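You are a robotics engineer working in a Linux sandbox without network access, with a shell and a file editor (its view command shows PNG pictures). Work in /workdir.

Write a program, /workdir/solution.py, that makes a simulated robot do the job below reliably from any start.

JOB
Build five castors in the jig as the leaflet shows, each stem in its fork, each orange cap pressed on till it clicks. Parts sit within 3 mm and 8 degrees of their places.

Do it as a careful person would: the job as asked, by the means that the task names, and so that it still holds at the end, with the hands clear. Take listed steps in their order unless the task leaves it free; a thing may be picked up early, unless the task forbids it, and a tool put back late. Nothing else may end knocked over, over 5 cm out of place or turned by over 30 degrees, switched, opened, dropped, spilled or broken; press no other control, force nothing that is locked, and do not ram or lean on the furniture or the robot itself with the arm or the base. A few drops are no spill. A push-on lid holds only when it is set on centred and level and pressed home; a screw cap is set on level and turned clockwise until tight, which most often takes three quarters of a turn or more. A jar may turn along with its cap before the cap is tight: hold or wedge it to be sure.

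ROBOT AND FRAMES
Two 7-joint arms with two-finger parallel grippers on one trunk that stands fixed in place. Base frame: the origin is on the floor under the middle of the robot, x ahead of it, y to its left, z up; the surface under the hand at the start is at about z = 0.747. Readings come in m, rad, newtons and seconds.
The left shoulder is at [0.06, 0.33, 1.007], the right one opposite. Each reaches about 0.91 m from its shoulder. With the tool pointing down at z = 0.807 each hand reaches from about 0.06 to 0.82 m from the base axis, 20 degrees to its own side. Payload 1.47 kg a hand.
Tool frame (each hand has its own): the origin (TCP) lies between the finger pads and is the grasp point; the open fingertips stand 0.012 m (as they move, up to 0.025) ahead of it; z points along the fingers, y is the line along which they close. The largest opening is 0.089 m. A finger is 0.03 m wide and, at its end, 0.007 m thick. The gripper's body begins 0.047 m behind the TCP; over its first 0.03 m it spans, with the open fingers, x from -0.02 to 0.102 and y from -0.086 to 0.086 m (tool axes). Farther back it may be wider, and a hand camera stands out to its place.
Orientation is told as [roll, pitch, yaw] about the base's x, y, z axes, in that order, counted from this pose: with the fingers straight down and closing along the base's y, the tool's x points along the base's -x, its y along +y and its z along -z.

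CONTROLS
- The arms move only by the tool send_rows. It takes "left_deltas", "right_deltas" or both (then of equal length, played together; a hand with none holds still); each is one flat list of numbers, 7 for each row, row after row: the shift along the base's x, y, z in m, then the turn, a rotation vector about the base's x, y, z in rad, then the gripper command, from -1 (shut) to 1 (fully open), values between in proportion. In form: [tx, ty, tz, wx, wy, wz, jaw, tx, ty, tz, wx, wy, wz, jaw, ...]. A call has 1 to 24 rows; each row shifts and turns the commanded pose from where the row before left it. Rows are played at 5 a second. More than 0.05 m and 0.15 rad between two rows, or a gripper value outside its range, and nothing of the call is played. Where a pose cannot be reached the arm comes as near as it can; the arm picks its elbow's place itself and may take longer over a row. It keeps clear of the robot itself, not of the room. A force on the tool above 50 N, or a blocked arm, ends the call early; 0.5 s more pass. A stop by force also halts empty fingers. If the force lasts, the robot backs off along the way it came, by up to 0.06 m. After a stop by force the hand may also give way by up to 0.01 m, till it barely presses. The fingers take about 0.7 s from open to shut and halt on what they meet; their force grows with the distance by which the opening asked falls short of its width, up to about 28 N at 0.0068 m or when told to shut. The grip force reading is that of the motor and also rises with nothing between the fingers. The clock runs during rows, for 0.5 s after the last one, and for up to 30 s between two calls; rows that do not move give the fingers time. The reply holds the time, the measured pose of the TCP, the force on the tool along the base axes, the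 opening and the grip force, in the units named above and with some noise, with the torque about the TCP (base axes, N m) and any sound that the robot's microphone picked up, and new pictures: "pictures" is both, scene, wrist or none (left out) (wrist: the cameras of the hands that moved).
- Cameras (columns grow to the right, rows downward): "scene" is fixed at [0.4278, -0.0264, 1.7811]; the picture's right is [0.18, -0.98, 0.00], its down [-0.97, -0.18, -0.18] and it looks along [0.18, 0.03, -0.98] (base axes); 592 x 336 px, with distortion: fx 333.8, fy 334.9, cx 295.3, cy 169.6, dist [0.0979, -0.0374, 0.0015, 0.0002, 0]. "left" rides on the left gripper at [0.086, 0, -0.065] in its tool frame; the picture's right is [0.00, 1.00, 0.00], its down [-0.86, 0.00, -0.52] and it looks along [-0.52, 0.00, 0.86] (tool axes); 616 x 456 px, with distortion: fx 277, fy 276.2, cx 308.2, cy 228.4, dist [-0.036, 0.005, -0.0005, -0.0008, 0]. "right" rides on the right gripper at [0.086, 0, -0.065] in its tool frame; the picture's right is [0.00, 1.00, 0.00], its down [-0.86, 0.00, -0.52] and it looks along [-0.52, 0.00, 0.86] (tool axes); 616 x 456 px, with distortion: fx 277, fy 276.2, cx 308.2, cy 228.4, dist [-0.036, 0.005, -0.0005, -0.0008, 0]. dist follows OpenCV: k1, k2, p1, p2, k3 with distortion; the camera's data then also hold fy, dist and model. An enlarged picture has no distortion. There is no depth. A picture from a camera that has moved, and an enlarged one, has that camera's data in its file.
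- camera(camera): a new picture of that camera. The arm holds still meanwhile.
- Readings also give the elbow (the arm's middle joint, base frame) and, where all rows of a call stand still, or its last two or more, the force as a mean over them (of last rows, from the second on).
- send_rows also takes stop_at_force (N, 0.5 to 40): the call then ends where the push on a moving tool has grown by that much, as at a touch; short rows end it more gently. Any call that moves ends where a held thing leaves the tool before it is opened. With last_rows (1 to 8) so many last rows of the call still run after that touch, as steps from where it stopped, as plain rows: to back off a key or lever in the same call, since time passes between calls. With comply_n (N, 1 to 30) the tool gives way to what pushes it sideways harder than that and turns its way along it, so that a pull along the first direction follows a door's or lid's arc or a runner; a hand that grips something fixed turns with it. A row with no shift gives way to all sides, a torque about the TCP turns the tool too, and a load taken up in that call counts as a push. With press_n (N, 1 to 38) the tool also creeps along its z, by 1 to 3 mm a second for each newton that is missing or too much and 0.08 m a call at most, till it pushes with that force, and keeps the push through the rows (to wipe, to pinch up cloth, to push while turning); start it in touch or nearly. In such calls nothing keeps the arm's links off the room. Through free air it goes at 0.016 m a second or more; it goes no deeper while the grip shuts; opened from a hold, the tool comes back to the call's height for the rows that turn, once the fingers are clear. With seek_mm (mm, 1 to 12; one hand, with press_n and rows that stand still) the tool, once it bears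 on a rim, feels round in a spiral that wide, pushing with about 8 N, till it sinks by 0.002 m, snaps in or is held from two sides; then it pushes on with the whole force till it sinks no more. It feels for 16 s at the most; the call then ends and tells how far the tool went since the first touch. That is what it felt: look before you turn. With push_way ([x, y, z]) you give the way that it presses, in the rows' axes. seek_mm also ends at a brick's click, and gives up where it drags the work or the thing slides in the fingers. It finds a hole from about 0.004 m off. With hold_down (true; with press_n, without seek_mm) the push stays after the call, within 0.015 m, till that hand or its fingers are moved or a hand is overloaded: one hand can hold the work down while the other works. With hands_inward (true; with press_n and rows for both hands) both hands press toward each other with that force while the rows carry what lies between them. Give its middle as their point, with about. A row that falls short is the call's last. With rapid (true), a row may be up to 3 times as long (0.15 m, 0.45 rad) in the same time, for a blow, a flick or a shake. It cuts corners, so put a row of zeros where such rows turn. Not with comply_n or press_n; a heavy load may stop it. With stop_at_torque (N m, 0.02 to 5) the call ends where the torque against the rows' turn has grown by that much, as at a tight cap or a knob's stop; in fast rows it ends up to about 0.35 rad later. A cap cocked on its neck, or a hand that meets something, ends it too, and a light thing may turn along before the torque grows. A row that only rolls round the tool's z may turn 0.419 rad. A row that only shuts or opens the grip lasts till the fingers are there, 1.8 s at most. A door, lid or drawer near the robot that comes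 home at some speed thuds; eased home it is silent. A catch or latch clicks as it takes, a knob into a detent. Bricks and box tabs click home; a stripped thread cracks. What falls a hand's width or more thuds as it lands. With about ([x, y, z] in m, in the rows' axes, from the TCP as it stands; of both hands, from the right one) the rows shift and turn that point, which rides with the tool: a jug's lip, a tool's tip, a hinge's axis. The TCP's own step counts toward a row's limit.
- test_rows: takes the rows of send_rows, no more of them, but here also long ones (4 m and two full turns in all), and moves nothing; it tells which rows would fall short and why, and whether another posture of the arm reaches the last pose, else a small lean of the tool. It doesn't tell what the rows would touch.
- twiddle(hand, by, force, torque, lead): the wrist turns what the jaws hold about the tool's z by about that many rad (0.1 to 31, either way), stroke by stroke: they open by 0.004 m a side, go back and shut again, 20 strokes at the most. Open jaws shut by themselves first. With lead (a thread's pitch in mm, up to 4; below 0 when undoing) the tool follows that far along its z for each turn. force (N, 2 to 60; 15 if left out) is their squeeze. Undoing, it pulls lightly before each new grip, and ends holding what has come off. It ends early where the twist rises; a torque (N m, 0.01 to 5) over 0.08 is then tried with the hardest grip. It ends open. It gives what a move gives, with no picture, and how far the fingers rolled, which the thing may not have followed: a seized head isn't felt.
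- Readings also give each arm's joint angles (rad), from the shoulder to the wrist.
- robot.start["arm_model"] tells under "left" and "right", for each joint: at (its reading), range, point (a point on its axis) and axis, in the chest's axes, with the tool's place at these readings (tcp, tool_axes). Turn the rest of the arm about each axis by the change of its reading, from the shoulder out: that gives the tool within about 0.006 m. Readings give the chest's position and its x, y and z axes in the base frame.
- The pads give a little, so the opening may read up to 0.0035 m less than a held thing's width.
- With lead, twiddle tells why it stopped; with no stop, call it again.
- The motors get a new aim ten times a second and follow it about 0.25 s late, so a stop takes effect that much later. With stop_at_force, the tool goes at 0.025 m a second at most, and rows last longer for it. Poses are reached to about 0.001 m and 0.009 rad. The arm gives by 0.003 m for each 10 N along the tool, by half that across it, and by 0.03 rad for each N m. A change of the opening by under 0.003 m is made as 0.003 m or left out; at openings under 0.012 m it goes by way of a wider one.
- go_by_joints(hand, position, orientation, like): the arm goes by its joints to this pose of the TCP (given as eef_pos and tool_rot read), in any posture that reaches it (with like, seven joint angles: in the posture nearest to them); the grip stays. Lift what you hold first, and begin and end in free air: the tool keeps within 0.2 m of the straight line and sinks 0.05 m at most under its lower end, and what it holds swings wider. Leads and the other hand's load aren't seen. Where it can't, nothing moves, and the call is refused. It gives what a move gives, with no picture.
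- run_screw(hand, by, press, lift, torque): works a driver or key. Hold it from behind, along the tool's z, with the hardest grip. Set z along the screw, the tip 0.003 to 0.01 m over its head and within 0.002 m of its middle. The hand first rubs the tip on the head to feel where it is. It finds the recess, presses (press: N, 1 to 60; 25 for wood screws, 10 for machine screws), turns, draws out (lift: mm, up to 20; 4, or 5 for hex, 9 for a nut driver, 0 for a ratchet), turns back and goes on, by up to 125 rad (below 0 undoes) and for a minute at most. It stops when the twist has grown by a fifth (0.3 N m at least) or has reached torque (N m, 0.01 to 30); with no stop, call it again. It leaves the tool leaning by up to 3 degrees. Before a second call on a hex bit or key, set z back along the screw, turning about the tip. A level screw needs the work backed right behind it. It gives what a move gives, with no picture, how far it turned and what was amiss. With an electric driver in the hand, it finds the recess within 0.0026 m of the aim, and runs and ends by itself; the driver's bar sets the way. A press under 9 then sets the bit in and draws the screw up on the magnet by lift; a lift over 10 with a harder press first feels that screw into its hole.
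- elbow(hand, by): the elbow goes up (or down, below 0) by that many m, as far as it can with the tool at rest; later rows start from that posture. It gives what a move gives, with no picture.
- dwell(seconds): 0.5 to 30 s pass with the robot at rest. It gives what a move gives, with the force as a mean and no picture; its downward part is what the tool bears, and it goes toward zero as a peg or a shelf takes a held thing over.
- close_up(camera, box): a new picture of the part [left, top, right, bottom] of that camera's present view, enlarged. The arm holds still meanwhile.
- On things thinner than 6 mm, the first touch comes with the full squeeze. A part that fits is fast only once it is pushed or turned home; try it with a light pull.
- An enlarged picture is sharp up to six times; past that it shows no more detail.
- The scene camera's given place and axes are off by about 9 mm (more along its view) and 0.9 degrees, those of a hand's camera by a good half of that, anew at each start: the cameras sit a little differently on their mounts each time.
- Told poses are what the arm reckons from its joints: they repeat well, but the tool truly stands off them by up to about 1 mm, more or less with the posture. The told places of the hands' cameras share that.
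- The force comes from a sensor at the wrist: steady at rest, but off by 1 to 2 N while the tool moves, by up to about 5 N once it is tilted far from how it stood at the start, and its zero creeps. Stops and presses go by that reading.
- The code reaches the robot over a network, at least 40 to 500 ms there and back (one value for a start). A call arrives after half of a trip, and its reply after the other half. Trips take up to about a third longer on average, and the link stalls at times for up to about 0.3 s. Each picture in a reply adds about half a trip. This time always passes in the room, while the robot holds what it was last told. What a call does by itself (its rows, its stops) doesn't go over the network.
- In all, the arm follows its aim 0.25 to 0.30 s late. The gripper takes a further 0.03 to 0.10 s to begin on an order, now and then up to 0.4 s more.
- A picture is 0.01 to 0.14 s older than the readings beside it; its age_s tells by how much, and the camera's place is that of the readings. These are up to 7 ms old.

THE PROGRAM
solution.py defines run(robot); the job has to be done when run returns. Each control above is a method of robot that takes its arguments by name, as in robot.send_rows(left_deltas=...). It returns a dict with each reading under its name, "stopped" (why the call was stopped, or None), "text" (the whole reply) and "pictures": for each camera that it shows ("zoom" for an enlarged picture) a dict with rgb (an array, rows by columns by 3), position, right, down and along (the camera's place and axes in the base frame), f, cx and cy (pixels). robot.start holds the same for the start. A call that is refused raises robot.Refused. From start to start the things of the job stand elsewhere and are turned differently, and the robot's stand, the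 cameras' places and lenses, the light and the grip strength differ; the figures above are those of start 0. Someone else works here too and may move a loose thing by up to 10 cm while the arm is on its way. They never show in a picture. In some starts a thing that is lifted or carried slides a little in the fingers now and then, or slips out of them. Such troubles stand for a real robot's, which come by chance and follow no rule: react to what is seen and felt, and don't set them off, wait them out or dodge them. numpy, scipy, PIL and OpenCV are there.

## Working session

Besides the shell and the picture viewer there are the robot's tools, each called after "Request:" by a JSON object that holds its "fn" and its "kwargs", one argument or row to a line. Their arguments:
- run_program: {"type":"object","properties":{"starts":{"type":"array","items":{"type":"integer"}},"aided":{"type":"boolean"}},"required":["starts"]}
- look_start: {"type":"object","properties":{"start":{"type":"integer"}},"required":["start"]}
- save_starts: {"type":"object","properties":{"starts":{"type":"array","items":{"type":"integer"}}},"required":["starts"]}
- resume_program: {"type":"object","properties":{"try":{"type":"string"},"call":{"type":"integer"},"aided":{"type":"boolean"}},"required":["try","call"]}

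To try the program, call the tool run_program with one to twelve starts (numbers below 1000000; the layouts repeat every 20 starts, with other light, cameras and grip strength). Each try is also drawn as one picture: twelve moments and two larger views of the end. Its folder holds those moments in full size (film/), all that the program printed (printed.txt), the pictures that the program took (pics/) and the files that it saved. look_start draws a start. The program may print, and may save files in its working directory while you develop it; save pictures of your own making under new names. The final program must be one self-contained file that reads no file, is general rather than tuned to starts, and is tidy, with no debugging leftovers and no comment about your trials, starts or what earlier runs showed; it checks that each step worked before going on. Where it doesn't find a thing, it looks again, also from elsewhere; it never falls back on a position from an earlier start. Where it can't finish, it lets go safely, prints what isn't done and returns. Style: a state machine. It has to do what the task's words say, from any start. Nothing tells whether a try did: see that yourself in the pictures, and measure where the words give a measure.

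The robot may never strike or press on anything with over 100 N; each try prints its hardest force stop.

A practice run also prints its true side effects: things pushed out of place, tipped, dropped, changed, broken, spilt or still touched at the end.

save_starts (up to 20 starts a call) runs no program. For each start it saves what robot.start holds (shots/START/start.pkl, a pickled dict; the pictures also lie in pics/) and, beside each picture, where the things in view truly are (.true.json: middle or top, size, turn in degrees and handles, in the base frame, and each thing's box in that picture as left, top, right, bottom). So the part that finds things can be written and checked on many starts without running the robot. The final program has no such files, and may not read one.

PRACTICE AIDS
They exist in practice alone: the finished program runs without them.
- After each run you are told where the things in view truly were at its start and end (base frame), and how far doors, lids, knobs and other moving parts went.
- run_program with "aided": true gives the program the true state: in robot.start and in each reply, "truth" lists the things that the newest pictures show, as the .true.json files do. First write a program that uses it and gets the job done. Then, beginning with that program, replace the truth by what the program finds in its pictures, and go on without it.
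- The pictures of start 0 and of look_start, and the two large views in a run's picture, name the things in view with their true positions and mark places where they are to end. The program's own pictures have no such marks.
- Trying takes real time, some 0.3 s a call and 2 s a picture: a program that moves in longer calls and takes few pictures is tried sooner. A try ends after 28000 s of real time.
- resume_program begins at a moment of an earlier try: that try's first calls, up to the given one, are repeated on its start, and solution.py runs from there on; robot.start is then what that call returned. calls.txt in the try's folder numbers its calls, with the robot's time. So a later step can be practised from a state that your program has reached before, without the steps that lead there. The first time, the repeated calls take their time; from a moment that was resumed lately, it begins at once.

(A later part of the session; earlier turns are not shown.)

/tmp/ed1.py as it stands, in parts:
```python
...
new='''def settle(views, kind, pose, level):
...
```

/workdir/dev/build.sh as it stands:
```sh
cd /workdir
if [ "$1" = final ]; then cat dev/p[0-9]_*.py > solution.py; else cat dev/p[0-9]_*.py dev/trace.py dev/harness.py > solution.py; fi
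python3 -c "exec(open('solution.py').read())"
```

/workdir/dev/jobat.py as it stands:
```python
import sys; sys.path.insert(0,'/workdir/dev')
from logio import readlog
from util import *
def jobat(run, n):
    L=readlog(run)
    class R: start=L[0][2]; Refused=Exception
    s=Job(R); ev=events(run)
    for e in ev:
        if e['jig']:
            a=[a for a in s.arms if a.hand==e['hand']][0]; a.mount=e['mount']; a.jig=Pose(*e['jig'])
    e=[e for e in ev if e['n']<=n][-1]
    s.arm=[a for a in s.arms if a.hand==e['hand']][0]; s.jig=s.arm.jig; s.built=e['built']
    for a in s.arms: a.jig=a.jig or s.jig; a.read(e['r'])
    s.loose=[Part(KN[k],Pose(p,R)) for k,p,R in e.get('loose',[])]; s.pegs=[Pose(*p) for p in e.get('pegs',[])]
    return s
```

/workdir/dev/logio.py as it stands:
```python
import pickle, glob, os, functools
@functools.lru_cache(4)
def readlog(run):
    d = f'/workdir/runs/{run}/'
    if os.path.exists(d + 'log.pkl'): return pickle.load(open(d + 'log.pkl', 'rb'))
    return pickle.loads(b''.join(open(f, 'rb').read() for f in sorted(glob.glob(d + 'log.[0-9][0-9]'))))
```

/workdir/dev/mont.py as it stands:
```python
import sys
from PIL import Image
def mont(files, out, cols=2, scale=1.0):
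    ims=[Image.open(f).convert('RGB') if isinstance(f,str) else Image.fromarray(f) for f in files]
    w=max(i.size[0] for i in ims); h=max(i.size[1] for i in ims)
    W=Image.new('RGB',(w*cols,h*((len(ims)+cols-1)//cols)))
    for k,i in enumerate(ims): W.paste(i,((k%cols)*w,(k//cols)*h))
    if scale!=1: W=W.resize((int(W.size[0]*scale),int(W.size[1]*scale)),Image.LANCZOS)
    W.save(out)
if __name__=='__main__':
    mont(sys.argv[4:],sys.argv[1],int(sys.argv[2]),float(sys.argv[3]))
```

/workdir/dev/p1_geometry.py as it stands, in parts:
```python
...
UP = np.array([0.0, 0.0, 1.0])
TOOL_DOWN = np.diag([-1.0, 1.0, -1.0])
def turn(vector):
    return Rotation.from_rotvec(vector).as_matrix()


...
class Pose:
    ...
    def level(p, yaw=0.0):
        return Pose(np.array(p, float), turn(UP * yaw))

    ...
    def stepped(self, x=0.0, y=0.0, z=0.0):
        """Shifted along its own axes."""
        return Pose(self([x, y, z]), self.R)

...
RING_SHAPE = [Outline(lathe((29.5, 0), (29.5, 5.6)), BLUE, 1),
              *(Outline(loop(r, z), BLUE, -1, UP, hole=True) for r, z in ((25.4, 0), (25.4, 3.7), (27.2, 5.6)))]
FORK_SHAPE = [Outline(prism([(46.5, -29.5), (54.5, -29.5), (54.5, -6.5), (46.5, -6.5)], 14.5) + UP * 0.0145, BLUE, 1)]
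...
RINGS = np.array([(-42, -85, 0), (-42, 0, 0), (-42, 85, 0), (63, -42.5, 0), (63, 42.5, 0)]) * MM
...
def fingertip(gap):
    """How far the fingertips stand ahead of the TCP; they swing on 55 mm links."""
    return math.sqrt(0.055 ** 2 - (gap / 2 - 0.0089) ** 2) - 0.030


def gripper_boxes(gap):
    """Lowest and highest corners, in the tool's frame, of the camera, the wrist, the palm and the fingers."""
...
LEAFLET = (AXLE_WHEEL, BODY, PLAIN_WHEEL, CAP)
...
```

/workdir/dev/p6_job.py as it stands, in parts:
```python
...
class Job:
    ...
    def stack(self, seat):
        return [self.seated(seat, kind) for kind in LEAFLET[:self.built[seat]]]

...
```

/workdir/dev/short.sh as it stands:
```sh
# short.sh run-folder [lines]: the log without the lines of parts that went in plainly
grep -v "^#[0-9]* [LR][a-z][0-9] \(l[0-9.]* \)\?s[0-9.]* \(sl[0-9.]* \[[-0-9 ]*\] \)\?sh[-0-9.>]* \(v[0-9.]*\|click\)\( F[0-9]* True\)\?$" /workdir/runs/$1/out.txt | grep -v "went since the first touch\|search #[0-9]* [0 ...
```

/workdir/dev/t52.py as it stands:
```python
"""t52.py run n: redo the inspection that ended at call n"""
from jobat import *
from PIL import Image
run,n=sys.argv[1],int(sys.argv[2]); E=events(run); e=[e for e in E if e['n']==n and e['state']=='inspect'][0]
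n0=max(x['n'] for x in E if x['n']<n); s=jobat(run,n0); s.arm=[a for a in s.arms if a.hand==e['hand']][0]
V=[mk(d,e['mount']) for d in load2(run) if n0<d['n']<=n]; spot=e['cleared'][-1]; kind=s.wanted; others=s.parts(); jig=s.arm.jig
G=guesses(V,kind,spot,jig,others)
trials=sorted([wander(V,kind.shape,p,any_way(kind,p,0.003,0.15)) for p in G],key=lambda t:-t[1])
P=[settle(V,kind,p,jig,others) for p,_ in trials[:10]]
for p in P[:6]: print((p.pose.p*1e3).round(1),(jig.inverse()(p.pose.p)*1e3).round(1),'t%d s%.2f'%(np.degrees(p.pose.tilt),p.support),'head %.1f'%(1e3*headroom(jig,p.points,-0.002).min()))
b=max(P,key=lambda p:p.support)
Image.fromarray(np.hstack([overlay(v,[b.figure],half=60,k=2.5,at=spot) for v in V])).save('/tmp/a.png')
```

Request:
{"fn": "run_program", "kwargs": {
  "starts": [70,71,72,73,74,75],
  "aided": true
}}

```text
start 70: the program ran to its end; ended at 2257 s after 774 calls; force stops 0; side effects: none; picture: runs/027_start70/film.png
truly, at the start (base frame, m): axle wheel middle [0.494, 0.168, 0.777], turned -87.0 degrees; castor body middle [0.496, -0.218, 0.767], turned -180.0 degrees; plain wheel middle [0.49, 0.237, 0.756], turned -85.0 degrees; axle wheel middle [0.582, 0.166, 0.777], turned -96.0 degrees; castor body middle [0.576, -0.218, 0.767], turned -180.0 degrees; plain wheel middle [0.565, 0.245, 0.756], turned -89.0 degrees; axle wheel middle [0.657, 0.171, 0.777], turned -96.0 degrees; castor body middle [0.656, -0.218, 0.767], turned -180.0 degrees; plain wheel middle [0.646, 0.244, 0.756], turned -96.0 degrees; axle wheel middle [0.741, 0.169, 0.777], turned -90.0 degrees; castor body middle [0.736, -0.218, 0.767], turned -180.0 degrees; plain wheel middle [0.724, 0.242, 0.756], turned -90.0 degrees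; axle wheel middle [0.815, 0.163, 0.777], turned -90.0 degrees; castor body middle [0.816, -0.218, 0.767], turned -180.0 degrees; plain wheel middle [0.815, 0.237, 0.756], turned -91.0 degrees; axle cap middle [0.497, -0.296, 0.753], turned -84.0 degrees
truly, at the end (base frame, m): axle wheel middle [0.505, -0.105, 0.781], turned -109.0 degrees; castor body middle [0.526, 0.066, 0.777], turned -89.0 degrees; plain wheel middle [0.505, -0.105, 0.794], turned -79.0 degrees; axle wheel middle [0.61, -0.063, 0.781], turned -117.0 degrees; castor body middle [0.631, 0.024, 0.777], turned -90.0 degrees; plain wheel middle [0.611, -0.063, 0.794], turned -89.0 degrees; axle wheel middle [0.506, -0.02, 0.781], turned -119.0 degrees; castor body middle [0.526, -0.019, 0.777], turned -91.0 degrees; plain wheel middle [0.506, -0.02, 0.794], turned -97.0 degrees; axle wheel middle [0.61, 0.023, 0.781], turned -102.0 degrees; castor body middle [0.631, -0.061, 0.777], turned -89.0 degrees; plain wheel middle [0.61, 0.023, 0.794], turned -92.0 degrees; axle wheel middle [0.505, 0.065, 0.781], turned -98.0 degrees; castor body middle [0.526, -0.103, 0.777], turned -90.0 degrees; plain wheel middle [0.506, 0.065, 0.794], turned -84.0 degrees; axle cap middle [0.505, 0.065, 0.808], turned -160.0 degrees

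start 71: the program ran to its end; ended at 1832 s after 687 calls; force stops 0; side effects: none; picture: runs/027_start71/film.png
truly, at the start (base frame, m): axle wheel middle [0.507, 0.167, 0.777], turned -93.0 degrees; castor body middle [0.496, -0.218, 0.767], turned -180.0 degrees; plain wheel middle [0.502, 0.248, 0.756], turned -92.0 degrees; axle wheel middle [0.587, 0.165, 0.777], turned -87.0 degrees; castor body middle [0.576, -0.218, 0.767], turned -180.0 degrees; plain wheel middle [0.579, 0.254, 0.756], turned -89.0 degrees; axle wheel middle [0.657, 0.166, 0.777], turned -83.0 degrees; castor body middle [0.656, -0.218, 0.767], turned -180.0 degrees; plain wheel middle [0.654, 0.243, 0.756], turned -97.0 degrees; axle wheel middle [0.748, 0.171, 0.777], turned -85.0 degrees; castor body middle [0.736, -0.218, 0.767], turned -180.0 degrees; plain wheel middle [0.748, 0.25, 0.756], turned -89.0 degrees; axle wheel middle [0.815, 0.163, 0.777], turned -90.0 degrees; castor body middle [0.816, -0.218, 0.767], turned -180.0 degrees; plain wheel middle [0.824, 0.237, 0.756], turned -92.0 degrees; axle cap middle [0.535, -0.304, 0.753], turned -96.0 degrees
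truly, at the end (base frame, m): axle wheel middle [0.505, -0.104, 0.781], turned -112.0 degrees; castor body middle [0.526, 0.067, 0.777], turned -90.0 degrees; plain wheel middle [0.506, -0.104, 0.794], turned -79.0 degrees; axle wheel middle [0.61, -0.062, 0.781], turned 163.0 degrees; castor body middle [0.631, 0.024, 0.777], turned -91.0 degrees; plain wheel middle [0.61, -0.062, 0.794], turned -89.0 degrees; axle wheel middle [0.506, -0.02, 0.781], turned -104.0 degrees; castor body middle [0.526, -0.018, 0.777], turned -90.0 degrees; plain wheel middle [0.506, -0.02, 0.794], turned -101.0 degrees; axle wheel middle [0.61, 0.023, 0.781], turned -34.0 degrees; castor body middle [0.631, -0.061, 0.777], turned -90.0 degrees; plain wheel middle [0.61, 0.023, 0.794], turned -90.0 degrees; axle wheel middle [0.505, 0.066, 0.781], turned -95.0 degrees; castor body middle [0.526, -0.103, 0.777], turned -90.0 degrees; plain wheel middle [0.505, 0.066, 0.794], turned -92.0 degrees; axle cap middle [0.505, 0.066, 0.808], turned -59.0 degrees

start 72: the program ran to its end; ended at 1543 s after 677 calls; force stops 0; side effects: none; picture: runs/027_start72/film.png
truly, at the start (base frame, m): axle wheel middle [0.495, 0.163, 0.777], turned -90.0 degrees; castor body middle [0.496, -0.218, 0.767], turned -180.0 degrees; plain wheel middle [0.493, 0.241, 0.756], turned -86.0 degrees; axle wheel middle [0.567, 0.171, 0.777], turned -96.0 degrees; castor body middle [0.576, -0.218, 0.767], turned -180.0 degrees; plain wheel middle [0.563, 0.245, 0.756], turned -97.0 degrees; axle wheel middle [0.656, 0.16, 0.777], turned -100.0 degrees; castor body middle [0.656, -0.218, 0.767], turned -180.0 degrees; plain wheel middle [0.645, 0.25, 0.756], turned -96.0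 degrees; axle wheel middle [0.742, 0.155, 0.777], turned -87.0 degrees; castor body middle [0.736, -0.218, 0.767], turned -180.0 degrees; plain wheel middle [0.734, 0.223, 0.756], turned -89.0 degrees; axle wheel middle [0.81, 0.175, 0.777], turned -94.0 degrees; castor body middle [0.816, -0.218, 0.767], turned -180.0 degrees; plain wheel middle [0.807, 0.248, 0.756], turned -76.0 degrees; axle cap middle [0.544, -0.29, 0.753], turned -105.0 degrees
truly, at the end (base frame, m): axle wheel middle [0.505, -0.105, 0.781], turned -115.0 degrees; castor body middle [0.526, -0.103, 0.777], turned -89.0 degrees; plain wheel middle [0.505, -0.105, 0.794], turned -79.0 degrees; axle wheel middle [0.611, -0.062, 0.781], turned -112.0 degrees; castor body middle [0.525, 0.067, 0.777], turned -91.0 degrees; plain wheel middle [0.611, -0.062, 0.794], turned -98.0 degrees; axle wheel middle [0.505, -0.019, 0.781], turned -116.0 degrees; castor body middle [0.631, 0.024, 0.777], turned -90.0 degrees; plain wheel middle [0.506, -0.019, 0.794], turned -97.0 degrees; axle wheel middle [0.611, 0.023, 0.781], turned -103.0 degrees; castor body middle [0.526, -0.018, 0.777], turned -91.0 degrees; plain wheel middle [0.611, 0.023, 0.794], turned -90.0 degrees; axle wheel middle [0.505, 0.066, 0.781], turned -110.0 degrees; castor body middle [0.631, -0.061, 0.777], turned -90.0 degrees; plain wheel middle [0.505, 0.066, 0.794], turned -71.0 degrees; axle cap middle [0.506, 0.066, 0.809], turned -68.0 degrees
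solution.py:966: UserWarning: Gimbal lock detected. Setting third angle to zero since it is not possible to uniquely determine all angles.
  return self.go_by_joints(tool, like) or (self.swing_to(beside) and self.move(tool, settle=2))

start 73: the program ran to its end; ended at 6057 s after 1637 calls; force stops 0; side effects: cs wheel1 is still touched; picture: runs/027_start73/film.png
truly, at the start (base frame, m): axle wheel middle [0.498, 0.164, 0.777], turned -88.0 degrees; castor body middle [0.496, -0.218, 0.767], turned -180.0 degrees; plain wheel middle [0.489, 0.249, 0.756], turned -86.0 degrees; axle wheel middle [0.586, 0.176, 0.777], turned -84.0 degrees; castor body middle [0.576, -0.218, 0.767], turned -180.0 degrees; plain wheel middle [0.573, 0.251, 0.756], turned -85.0 degrees; axle wheel middle [0.667, 0.177, 0.777], turned -91.0 degrees; castor body middle [0.656, -0.218, 0.767], turned -180.0 degrees; plain wheel middle [0.659, 0.248, 0.756], turned -93.0 degrees; axle wheel middle [0.745, 0.152, 0.777], turned -89.0 degrees; castor body middle [0.736, -0.218, 0.767], turned -180.0 degrees; plain wheel middle [0.735, 0.238, 0.756], turned -91.0 degrees; axle wheel middle [0.815, 0.163, 0.777], turned -90.0 degrees; castor body middle [0.816, -0.218, 0.767], turned -180.0 degrees; plain wheel middle [0.818, 0.245, 0.756], turned -91.0 degrees; axle cap middle [0.522, -0.293, 0.753], turned -107.0 degrees
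truly, at the end (base frame, m): axle wheel middle [0.506, -0.105, 0.781], turned -111.0 degrees; castor body middle [0.525, 0.067, 0.777], turned -90.0 degrees; axle wheel middle [0.61, -0.063, 0.781], turned -107.0 degrees; castor body middle [0.63, 0.024, 0.777], turned -89.0 degrees; plain wheel middle [0.506, -0.105, 0.794], turned -85.0 degrees; axle wheel middle [0.505, -0.02, 0.781], turned -113.0 degrees; castor body middle [0.526, -0.019, 0.777], turned -90.0 degrees; plain wheel middle [0.61, -0.063, 0.794], turned -93.0 degrees; axle wheel middle [0.61, 0.023, 0.781], turned -97.0 degrees; castor body middle [0.631, -0.061, 0.777], turned -89.0 degrees; plain wheel middle [0.505, -0.021, 0.794], turned -91.0 degrees; axle wheel middle [0.505, 0.066, 0.781], turned -98.0 degrees; castor body middle [0.526, -0.104, 0.777], turned -90.0 degrees; plain wheel middle [0.61, 0.023, 0.794], turned -146.0 degrees; axle cap middle [0.522, -0.293, 0.753], turned -107.0 degrees; axle cap middle [0.585, -0.295, 0.753], turned -78.0 degrees

start 74: the program ran to its end; ended at 1217 s after 548 calls; force stops 0; side effects: none; picture: runs/027_start74/film.png
truly, at the start (base frame, m): axle wheel middle [0.501, 0.169, 0.777], turned -84.0 degrees; castor body middle [0.496, -0.218, 0.767], turned -180.0 degrees; plain wheel middle [0.497, 0.24, 0.756], turned -93.0 degrees; axle wheel middle [0.585, 0.153, 0.777], turned -92.0 degrees; castor body middle [0.576, -0.218, 0.767], turned -180.0 degrees; plain wheel middle [0.576, 0.221, 0.756], turned -93.0 degrees; axle wheel middle [0.663, 0.166, 0.777], turned -100.0 degrees; castor body middle [0.656, -0.218, 0.767], turned -180.0 degrees; plain wheel middle [0.661, 0.244, 0.756], turned -90.0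 degrees; axle wheel middle [0.743, 0.159, 0.777], turned -93.0 degrees; castor body middle [0.736, -0.218, 0.767], turned -180.0 degrees; plain wheel middle [0.737, 0.229, 0.756], turned -89.0 degrees; axle wheel middle [0.815, 0.163, 0.777], turned -90.0 degrees; castor body middle [0.816, -0.218, 0.767], turned -180.0 degrees; plain wheel middle [0.809, 0.239, 0.756], turned -100.0 degrees; axle cap middle [0.495, -0.29, 0.753], turned -76.0 degrees
truly, at the end (base frame, m): axle wheel middle [0.505, -0.105, 0.781], turned -105.0 degrees; castor body middle [0.525, 0.067, 0.777], turned -91.0 degrees; plain wheel middle [0.505, -0.105, 0.794], turned 3.0 degrees; axle wheel middle [0.611, -0.062, 0.781], turned -103.0 degrees; castor body middle [0.63, 0.024, 0.777], turned -89.0 degrees; plain wheel middle [0.611, -0.062, 0.794], turned -85.0 degrees; axle wheel middle [0.505, -0.019, 0.781], turned -123.0 degrees; castor body middle [0.525, -0.018, 0.777], turned -91.0 degrees; plain wheel middle [0.505, -0.019, 0.794], turned -91.0 degrees; axle wheel middle [0.609, 0.023, 0.781], turned -108.0 degrees; castor body middle [0.631, -0.061, 0.777], turned -90.0 degrees; plain wheel middle [0.61, 0.023, 0.794], turned -89.0 degrees; axle wheel middle [0.505, 0.066, 0.781], turned -95.0 degrees; castor body middle [0.525, -0.103, 0.777], turned -89.0 degrees; plain wheel middle [0.505, 0.066, 0.794], turned 75.0 degrees; axle cap middle [0.505, 0.066, 0.808], turned -69.0 degrees

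start 75: the program ran to its end; ended at 1699 s after 726 calls; force stops 0; side effects: none; picture: runs/027_start75/film.png
truly, at the start (base frame, m): axle wheel middle [0.499, 0.166, 0.777], turned -94.0 degrees; castor body middle [0.496, -0.218, 0.767], turned -180.0 degrees; plain wheel middle [0.499, 0.242, 0.756], turned -91.0 degrees; axle wheel middle [0.573, 0.159, 0.777], turned -85.0 degrees; castor body middle [0.576, -0.218, 0.767], turned -180.0 degrees; plain wheel middle [0.586, 0.239, 0.756], turned -100.0 degrees; axle wheel middle [0.663, 0.152, 0.777], turned -89.0 degrees; castor body middle [0.656, -0.218, 0.767], turned -180.0 degrees; plain wheel middle [0.664, 0.241, 0.756], turned -92.0 degrees; axle wheel middle [0.739, 0.167, 0.777], turned -85.0 degrees; castor body middle [0.736, -0.218, 0.767], turned -180.0 degrees; plain wheel middle [0.747, 0.243, 0.756], turned -89.0 degrees; axle wheel middle [0.815, 0.163, 0.777], turned -90.0 degrees; castor body middle [0.816, -0.218, 0.767], turned -180.0 degrees; plain wheel middle [0.815, 0.243, 0.756], turned -90.0 degrees; axle cap middle [0.504, -0.305, 0.753], turned -98.0 degrees
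truly, at the end (base frame, m): axle wheel middle [0.505, 0.065, 0.781], turned -81.0 degrees; castor body middle [0.525, 0.066, 0.777], turned -89.0 degrees; plain wheel middle [0.505, -0.105, 0.794], turned 14.0 degrees; axle wheel middle [0.505, -0.105, 0.781], turned -108.0 degrees; castor body middle [0.631, 0.024, 0.777], turned -90.0 degrees; plain wheel middle [0.61, -0.062, 0.794], turned -100.0 degrees; axle wheel middle [0.611, -0.062, 0.781], turned -110.0 degrees; castor body middle [0.525, -0.018, 0.777], turned -90.0 degrees; plain wheel middle [0.505, -0.019, 0.794], turned -93.0 degrees; axle wheel middle [0.505, -0.019, 0.781], turned -110.0 degrees; castor body middle [0.631, -0.061, 0.777], turned -89.0 degrees; plain wheel middle [0.61, 0.023, 0.794], turned -90.0 degrees; axle wheel middle [0.61, 0.023, 0.781], turned -94.0 degrees; castor body middle [0.525, -0.104, 0.777], turned -89.0 degrees; plain wheel middle [0.505, 0.065, 0.794], turned -83.0 degrees; axle cap middle [0.505, 0.065, 0.808], turned -60.0 degrees
```

```bash
cd /workdir; sh dev/build.sh final; for d in runs/027_start*; do echo "$d clicks $(grep -c 'click$\| True$' $d/out.txt) drops $(grep -c 'slipped out' $d/out.txt) refused $(grep -c REFUSED $d/out.txt) reach $(grep -c 'out of reach' $d/out.txt) $(grep '^END' $d/out.txt)"; done
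```

```text
runs/027_start70 clicks 4 drops 5 refused 0 reach 0 END t2257 [3, 4, 4, 4, 4] 6
runs/027_start71 clicks 5 drops 5 refused 2 reach 2 END t1831 [4, 4, 4, 4, 4] 6
runs/027_start72 clicks 5 drops 3 refused 1 reach 0 END t1542 [4, 4, 4, 4, 4] 6
runs/027_start73 clicks 0 drops 3 refused 0 reach 13 END t6056 [3, 3, 2, 3, 3] 6
runs/027_start74 clicks 5 drops 3 refused 0 reach 0 END t1216 [4, 4, 4, 4, 4] 3
runs/027_start75 clicks 5 drops 3 refused 0 reach 0 END t1699 [4, 4, 4, 4, 4] 6
```

```bash
cd /workdir; sh dev/short.sh 027_start70 400 | tail -n 22 | cut -c1-120; echo; sh dev/short.sh 027_start73 400 | grep -v "^  inspect.*s0\.[0-4]\|^  search\|^  inspect.* - |" | head -42 | cut -c1-140
```

```text
cap: it slipped out of the fingers
  search #536 0002 [566 -58] [630  68] [ 505 -104]
  inspect #545 [566 -58] c[566 -60 757] t180 s0.81 |  
   #587 t1372.4 heard: thud
DROP cap #588 [ 676 -173  853]
cap: it slipped out of the fingers
   #595 Rc3 l3.14 w22 s1.00 t180 z-0.5 hand over #637 CARRY
#595 Rc3 l3.14 w22 s1.00 t180 z-0.5 sh1.4 v0.98 F30 True
  inspect #659 [566 -60] c[566 -59 757] t180 s0.77 |  
  search #669 0001 [619  45] [483 -17] [481 103]
  inspect #678 [619  45] c[610  23 808] t0 s0.77 |  
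  inspect #688 [483 -17] c[505 -20 808] t0 s0.80 |  
  inspect #699 [481 103] c[505  65 808] t0 s0.90 |  
  search #705 0001 [529 -13] [531  97]
  inspect #714 [529 -13] c[505 -20 808] t0 s0.86 |  
  inspect #725 [531  97] c[506  65 808] t0 s0.87 |  
  search #731 0001 [539  41]
  inspect #740 [539  41] c[506  65 809] t0 s0.91 |  
  search #744 0001 [584 -15]
  inspect #753 [584 -15] c[610  23 808] t0 s0.87 |  
Not done: castor 1 lacks its cap
END t2257 [3, 4, 4, 4, 4] 6

drops at {10, 13, 6}
jig ('r', [546.9, -19.4, 752.7]) ('l', [547.0, -19.6, 752.3]) 5555
DROP body #182 [598 -64 860]
body: it slipped out of the fingers
  inspect #194 [602 -88] b[584 -97 769] t32 s0.83 | castor [ 598 -111  771] t32 
#198 Rb4 l0.42 s0.83 t32 z0.6 sh-1.1 v0.59
DROP plain wheel #290 [504 -83 852]
plain wheel: it slipped out of the fingers
   #609 t1979.7 left hand out of reach, row 10 (row 10: joint 1 at its end (1 is at the shoulder); short by 0.002 m and 0.122 rad)
   #610 t1980.7 left hand out of reach, row 1 (row 1: joint 1 at its end (1 is at the shoulder); short by 0.003 m and 0.052 rad)
   #611 t1981.7 left hand out of reach, row 1 (row 1: joint 1 at its end (1 is at the shoulder); short by 0.023 m and 0.0 rad)
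  inspect #703 [599 254] p[572 251 756] t0 s0.87 | plain w[177 -22 757] t90 
  inspect #713 [547 240] p[573 251 756] t0 s0.82 | plain w[177 -22 757] t90 
  inspect #727 [787 234] p[817 245 756] t0 s0.91 | plain w[177 -22 757] t90 
  inspect #748 [763 236] p[735 238 756] t0 s0.95 | plain w[177 -21 757] t90 
DROP plain wheel #830 [662  80 852]
plain wheel: it slipped out of the fingers
  inspect #842 [762  74] p[768  75 748] t0 s0.91 | plain w[177 -20 757] t90 plain w[768  75 748] t180 
  inspect #922 [634 -34] p[611 -63 794] t0 s0.96 | plain w[177 -20 757] t90 plain w[768  75 748] t180 
  inspect #932 [528 -68] p[ 506 -105  794] t0 s0.89 | plain w[177 -20 757] t90 plain w[768  75 748] t180 
   #939 t3260.3 left hand out of reach, row 18 (row 18: joint 1 at its end (1 is at the shoulder); short by 0.001 m and 0.087 rad)
   #941 t3264.2 left hand out of reach, row 2 (row 2: joint 1 at its end (1 is at the shoulder); short by 0.016 m and 0.0 rad)
  inspect #989 [745  50] p[768  75 748] t0 s0.89 | plain w[177 -21 757] t90 plain w[768  75 748] t180 
  inspect #998 [829 -40] p[831 -53 767] t45 s0.61 | plain w[177 -21 757] t90 plain w[768  75 748] t180 
#1002 Lp4 l0.22 s0.91 t0 z-8.0 sh22.2>21.6>15.1>-0.2 v0.86
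plain wheel: it is not where it was
   #1026 Rp2 l1.32 w50 s0.39 t45 z10.1 CHOOSE
  inspect #1072 [635  -4] p[610  23 794] t0 s0.93 | plain w[177 -23 757] t90 plain w[610  23 794] t180 
  inspect #1081 [831 -62] p[818 -71 782] t39 s0.57 | plain w[177 -23 757] t90 plain w[610  23 794] t180 
plain wheel: it is not where it was
   #1087 Rp2 l1.07 w50 s0.20 t39 z25.0 CHOOSE
  inspect #1155 [623  -2] p[610  23 794] t0 s0.95 | plain w[177 -24 757] t90 plain w[610  23 794] t180 
  inspect #1209 [ 513 -136] p[ 506 -105  794] t0 s0.95 | plain w[177 -25 757] t90 plain w[610  23 794] t180 
  inspect #1223 [814 -69] p[ 836 -104  766] t37 s0.61 | plain w[177 -25 757] t90 plain w[610  23 794] t180 
plain wheel: it is not where it was
   #1229 Rp2 l1.07 w50 s0.14 t37 z8.9 CHOOSE
  inspect #1308 [623  -2] p[610  23 794] t0 s0.95 | plain w[177 -26 757] t90 plain w[610  23 794] t180 
  inspect #1318 [ 537 -112] p[ 506 -105  793] t0 s0.93 | plain w[177 -26 757] t90 plain w[610  23 794] t180 
   #1355 t4922.0 left hand out of reach, row 15 (row 15: the arm is stretched; short by 0.004 m and 0.0 rad)
   #1356 t4923.2 left hand out of reach, row 1 (row 1: the arm is stretched; short by 0.012 m and 0.0 rad)
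   #1358 t4931.4 left hand out of reach, row 18 (row 18: the arm is stretched; short by 0.006 m and 0.017 rad)
  inspect #1368 [814 -62] p[857 -98 772] t75 s0.52 | plain w[177 -27 757] t90 plain w[610  23 794] t180 
```

```bash
cd /workdir; python3 - <<'EOF'
from PIL import Image
im=Image.open('runs/027_start73/film.png'); im.crop((0,600,1280,1000)).save('/tmp/b.png')
EOF
cd dev; OMP_NUM_THREADS=1 python3 t52.py 027_start70 545 | head -2; OMP_NUM_THREADS=1 python3 - <<'EOF'
from util import *
L=readlog('027_start73')
for n in list(range(286,300)):
    r=L[n][2]
    if r.get('truth') and r.get('pictures'): print(n,r.get('t'),[(np.round(t['centre'],3).tolist(),t['tilt']) for t in r['truth'] if t['name']=='plain wheel' and t['centre'][1]<0.2])
EOF
python3 - <<'EOF'
from PIL import Image
a=Image.open('/tmp/a.png'); b=Image.open('/tmp/b.png'); c=Image.new('RGB',(1280,700)); c.paste(b,(0,0)); c.paste(a,(0,400)); c.save('/tmp/c.png')
EOF
```

```text
[565.7 -59.5 756.8] [ 18.6 -39.5   4.8] t180 s0.81 head 0.0
[565.7 -59.5 756.8] [ 18.6 -39.5   4.8] t180 s0.80 head 0.0
286 None []
293 None [([0.177, -0.014, 0.757], 90)]
295 None [([0.177, -0.014, 0.757], 90)]
297 None [([0.177, -0.014, 0.757], 90)]
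```

View /tmp/c.png

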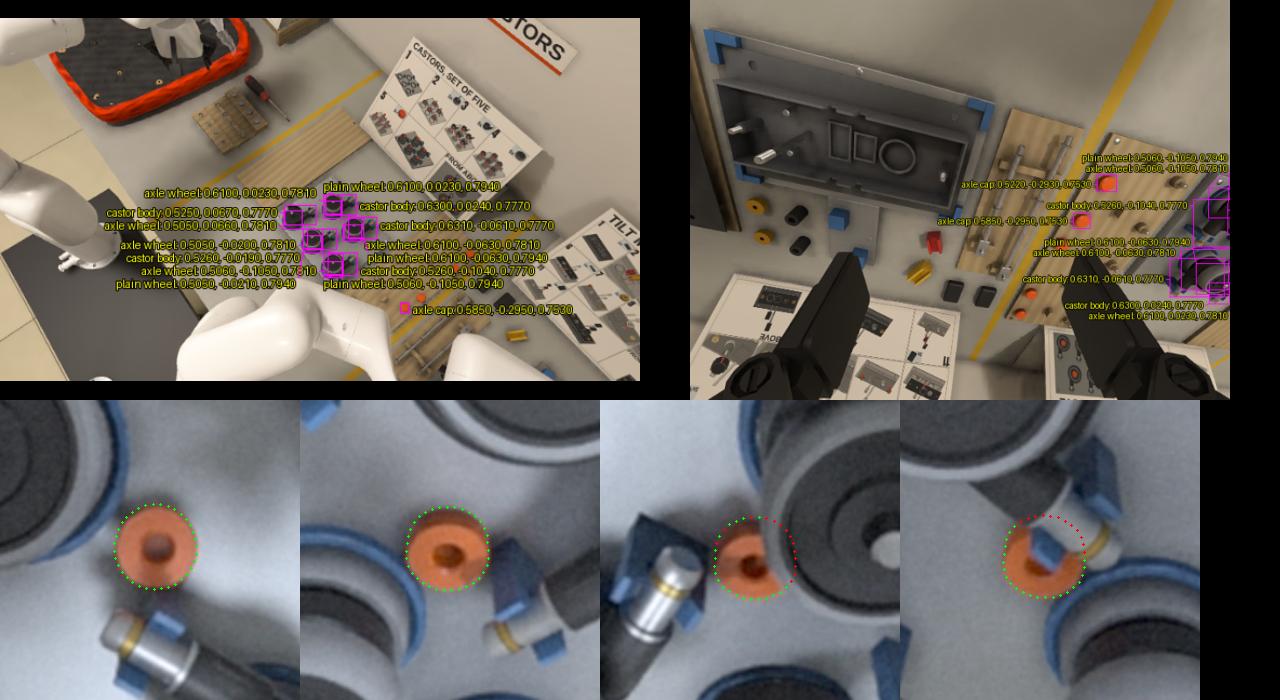

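```bash
cd /workdir/dev; cat > t56.py <<'EOF'
"""where on the built jig can a flat cap be taken? letters: the first family that has a clear grip"""
from jobat import *
things=[(K.shape,Pose.level(r+UP*K.seated)) for r in RINGS for K in LEAFLET]+[(S,Pose.level(r)) for r in RINGS for S in (FORK_SHAPE,RING_SHAPE)]
H=np.zeros((600,600),np.float32)
for shape,pose in things:
    for o in shape:
        if o.face is None:
            P=pose(o.points)*1e3; m=np.zeros_like(H); cv2.fillConvexPoly(m,cv2.convexHull(np.round(P[:,1::-1]+300).astype(np.int32)),float(P[:,2].max())); H=np.maximum(H,m)
def surf(gap):
    out=[]
    for low,high in gripper_boxes(gap)[[0,2,3,4,5,6,7,8]]:
        n=np.ceil((high-low)/[0.004,0.004,0.008]).astype(int)+1; n=np.minimum(n,14)
        g=np.stack(np.meshgrid(*[np.linspace(a,b,k) for a,b,k in zip(low,high,n)]),-1).reshape(-1,3)
        out.append(g[((g==low)|(g==high))[:,:2].any(1)&(g[:,2]>high[2]-0.025)|(g[:,2]==high[2])])
    return np.vstack(out)
S=surf(0.029); rnd=np.random.default_rng(0)
def family(n,lean,side,aside=0.010):
    out=[]
    for _ in range(n):
        R=turn(UP*rnd.uniform(0,6.28))@turn([rnd.uniform(-side,side),0,0])@turn([0,rnd.uniform(-lean,lean),0])@TOOL_DOWN
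        t=Pose(UP*0.0101,R).stepped(x=rnd.uniform(-aside,aside),z=rnd.uniform(0.003,0.005)-fingertip(0.022)); P=t(S)*1e3
        if P[:,2].min()>0: out.append(P[np.argsort(P[:,2])[:900]])
    return np.array(out,np.float32)
F=[('.',family(500,0,0)),('l',family(1500,0.5,0)),('s',family(2500,0.5,0.3)),('S',family(2500,0.6,0.55))]
free=ndimage.distance_transform_edt(H==0)>10.5
for y in range(-110,31,5):
    line=''
    for x in range(-60,125,3):
        if not free[x+300,y+300]: line+='#' if H[x+300,y+300] else ' '; continue
        for c,P in F:
            if (H[(P[...,0]+x+300.5).astype(int),(P[...,1]+y+300.5).astype(int)]<P[...,2]).all(1).any(): break
        else: c='X'
        line+=c
    print('%4d'%y,line)
EOF
time OMP_NUM_THREADS=1 python3 t56.py
```

```text
-110  ###################  ###      ...............................
-105 ###########################    ...............................
-100 ###########################    ...............................
 -95 ####################  ###      ...............................
 -90 ################             .................................
 -85 #################          ...................................
 -80 ################    XXXX............           ........       
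 -75 ################    XX............                            
 -70 ###############    XXXs.........     #########           ###  
 -65 ##############    XXSss.......     ###########################
 -60  ###########     XXsssssss....   #############################
 -55                XXXXXSsssssss.    #############################
 -50              XXXXXXXXsssssXX    ####################     ###  
 -45 XXX.XX.......XXXXXXXXXXXXXXX    ###################           
 -40 XXXXX   .....XXXXXXXX     XX    ###################           
 -35                                 ###################    XXX....
 -30       #               ###       ###################   XXsl....
 -25  ###################  ###        #################    XXSss...
 -20 ###########################        #############     SSssss...
 -15 ###########################    X     #########     XXXssss....
 -10 ####################  ###      XXX               XXXXXss......
  -5 ################             XXXXXXX           llXXXXXs.......
   0 #################          XXXXXXXXXX............XXXXXX.......
   5 ################    XXXXXXXXXXXXXXXX           ...XXXXs       
  10 ################    XXXXSXXXXXXXXX                            
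  15 ###############    XXXXXXXSXXXXX     #########           ###  
  20 ##############    XXXXXXXXXsXX     ###########################
  25  ###########     XXXXXXXXXXXXs   #############################
  30       #        XXXXXXXXXXXXXX    #############################
real	0m15.544s
user	0m13.510s
sys	0m1.997s
```

```bash
cd /workdir; ls; ls dev | head -100; wc -l dev/p*.py solution.py; cat dev/build.sh
```

```text
dev
pics
runs
shots
solution.py
start0
base.py
both.sh
build.sh
cal006.pkl
calls.py
cam.py
cases.py
e1.py
e10.py
e11.py
e2.py
e3.py
e4.py
e5.py
e6.py
e7.py
e8.py
e9.py
harness.py
jobat.py
kin.py
logio.py
m1.py
m2.py
m3.py
m4.py
m5.py
m6.py
m7.py
mkcases.py
mkset.py
mont.py
old1
old2
old3
old4
old5
old6
p1_geometry.py
p2_vision.py
p3_find.py
p4_arm.py
p5_plan.py
p6_job.py
rb2.py
rb3.py
rbuild.py
short.sh
show.py
sub.py
sum.sh
t1.py
t10.py
t11.py
t12.py
t13.py
t14.py
t15.py
t16.py
t17.py
t18.py
t19.py
t2.py
t20.py
t21.py
t22.py
t23.py
t24.py
t25.py
t26.py
t27.py
t28.py
t29.py
t3.py
t30.py
t31.py
t32.py
t33.py
t34.py
t35.py
t36.py
t37.py
t38.py
t39.py
t4.py
t40.py
t41.py
t42.py
t43.py
t44.py
t45.py
t46.py
t47.py
t48.py
t49.py
t5.py
t50.py
t51.py
t52.py
t53.py
   334 dev/p1_geometry.py
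   220 dev/p2_vision.py
   292 dev/p3_find.py
   171 dev/p4_arm.py
   117 dev/p5_plan.py
   527 dev/p6_job.py
  1661 solution.py
  3322 total
cd /workdir
if [ "$1" = final ]; then cat dev/p[0-9]_*.py > solution.py; else cat dev/p[0-9]_*.py dev/trace.py dev/harness.py > solution.py; fi
python3 -c "exec(open('solution.py').read())"
```

```bash
cd /workdir; cat dev/p5_plan.py
```

```text
# ---------------------------------------------------------------------------
# Choosing grips
# ---------------------------------------------------------------------------

MOST_SLOPE = 0.7    # of the tool
FALLS_RIGHT = 1.85  # the largest slant of a grip from which a part can be laid down right


def clearance(points, gap):
    """The least distance between the gripper and points in the tool's frame; below zero if they overlap."""
    low, high = gripper_boxes(gap).transpose(1, 0, 2)
    beyond = np.maximum(low - points[:, None], points[:, None] - high)
    return (np.linalg.norm(np.maximum(beyond, 0), axis=-1) + np.minimum(beyond.max(-1), 0)).min(initial=1.0)


def effort(arm, tool, gap, obstacles, least_room=ROOM):
    """How awkward a pose is for the arm; infinite if it is out of reach or too tight."""
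    if slope(tool) > MOST_SLOPE or not (arm.reaches(tool) and arm.reaches(tool.raised(0.08))):
        return math.inf
    if headroom(arm.jig, tool(gripper_points(gap)), 0.002).min() < 0:
        return math.inf
    near = obstacles[distance(obstacles, tool.stepped(z=-0.05).p) < 0.13]
    room = clearance(tool.inverse()(np.vstack([near, near - 0.012 * UP])), gap)
    if room < least_room:
        return math.inf
    return slope(tool) + 0.1 * abs(arm.roll(tool) - 0.5) + 100 * max(0.008 - room, 0) + 800 * max(ROOM - room, 0)


def taking_effort(arm, part, grip, obstacles):
    return effort(arm, part.pose @ grip.tool, grip.opening, obstacles, grip.least_room) + grip.risk


def best_placing(arm, goal, held, gap, obstacles):
    """The easiest pose of the tool that brings a held part to its goal, with its effort."""
    tools = [goal.pose @ Pose.level(ORIGIN, yaw) @ held.inverse() for yaw in (ALL_YAWS if goal.kind.round else [0])]
    return min(((effort(arm, tool, gap, obstacles), tool) for tool in tools), key=lambda pair: pair[0])


def placing_effort(arm, goal, obstacles, grip):
    return best_placing(arm, goal, grip.tool.inverse(), grip.opening, obstacles)[0]


def best_grip(arm, part, grips, obstacles, sequel):
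    """The grip that takes the least effort, the sequel's included."""
    picks = [(taking_effort(arm, part, grip, obstacles), grip) for grip in grips]
    least, best = math.inf, None
    for cost, grip in sorted(picks, key=lambda pair: pair[0]):
        if cost < least:
            cost += sequel(grip)
            if cost < least:
                least, best = cost, grip
    return best


def tight_grips(part):
    """Ways to take a part out of a narrow place: all its grips, altered as far as they still bite."""
    grips = [grip for grip in part.kind.grips + part.kind.rescue_grips if slope(part.pose @ grip.tool) < MOST_SLOPE]
    grips = [grip.altered(aside * MM, back * MM, slack=0.007, least_room=-0.002)
             for grip in grips for aside in (0, 4, -4, 8, -8, 14, -14, 21, -21) for back in (0, 2.5, 7, 12)]
    return [grip for grip in grips if part.kind.bites(grip)]


def taking_over(kind, held, gap):
    """The grips with which the other hand can best take a held part by its proper end."""
    giver = held.inverse()(gripper_points(gap))
    for back in (0, 0.0032):
        grips = [grip.altered(back=back) for grip in kind.grips if grip.slant < 0.01 and not grip.risk]
        rooms = [min(clearance(grip.tool.inverse()(giver), grip.opening),
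                     clearance((held @ grip.tool)(gripper_points(grip.opening)), gap)) for grip in grips]
        if max(rooms) > (0.0005 if kind is CAP else 0.004):
            return [grip for grip, room in zip(grips, rooms) if room > 0.95 * max(rooms)]
    return []


def meeting(giver, held, grip, point):
    """The part's pose at which two hands that hold it both point as far down as they can."""
    ways = [held.inverse().R[:, 2], grip.tool.R[:, 2]]
    half = angle_between(*ways) / 2
    inward = np.array([0, -giver.side * math.sin(half), 0])
    wanted = [inward - UP * math.cos(half), -inward - UP * math.cos(half)]
    square = np.cross(*ways) if half < 1.55 else grip.tool.R[:, 1]
    axes = Rotation.align_vectors([*wanted, [giver.side, 0, 0]], [*ways, square / np.linalg.norm(square)])[0]
    return Pose(point, axes.as_matrix())


def meetings(giver, held, grips, point):
    """Grips for the other hand, each with a pose of the part at which neither wrist is near its stop."""
    options = []
    for roll in (0, 0.4, -0.4, 0.8, -0.8, 1.2, -1.2):
        for grip in grips:
            pose = meeting(giver, held, grip, point).moved(spin([0, 1, 0], roll))
            strain = max(abs(facing_roll(pose @ tool)) for tool in (held.inverse(), grip.tool))
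            if strain < 2.55:
                options.append((strain + 2 * abs(roll), grip, pose))
    return [option[1:] for option in sorted(options, key=lambda option: option[0])]


def righting(kind, held, gap):
    """Axes of the tool that hold a part upright enough to fall right, or else flat on its back."""
    axle = TOOL_DOWN @ held.R[:, 2]
    plumb = UP if angle_between(axle, UP) < FALLS_RIGHT else -UP
    pivot = np.cross(axle, plumb)
    for angle in np.linspace(min(angle_between(axle, plumb), MOST_SLOPE - 0.01), 0, 6):
        tool = Pose(ORIGIN, turn(angle * pivot / (np.linalg.norm(pivot) + 1e-9)) @ TOOL_DOWN)
        if Part(kind, tool @ held).points[:, 2].min() < tool(gripper_points(gap))[:, 2].min() + 0.005:
            break
    return tool.R


def rescue_effort(kind, grip):
    """How hard it is to get a part upright that is held in this grip."""
    held = grip.tool.inverse()
    if grip.slant > FALLS_RIGHT and taking_over(kind, held, grip.width):
        return 2.0
    return 3 * Pose(ORIGIN, righting(kind, held, grip.width) @ held.R).tilt
```

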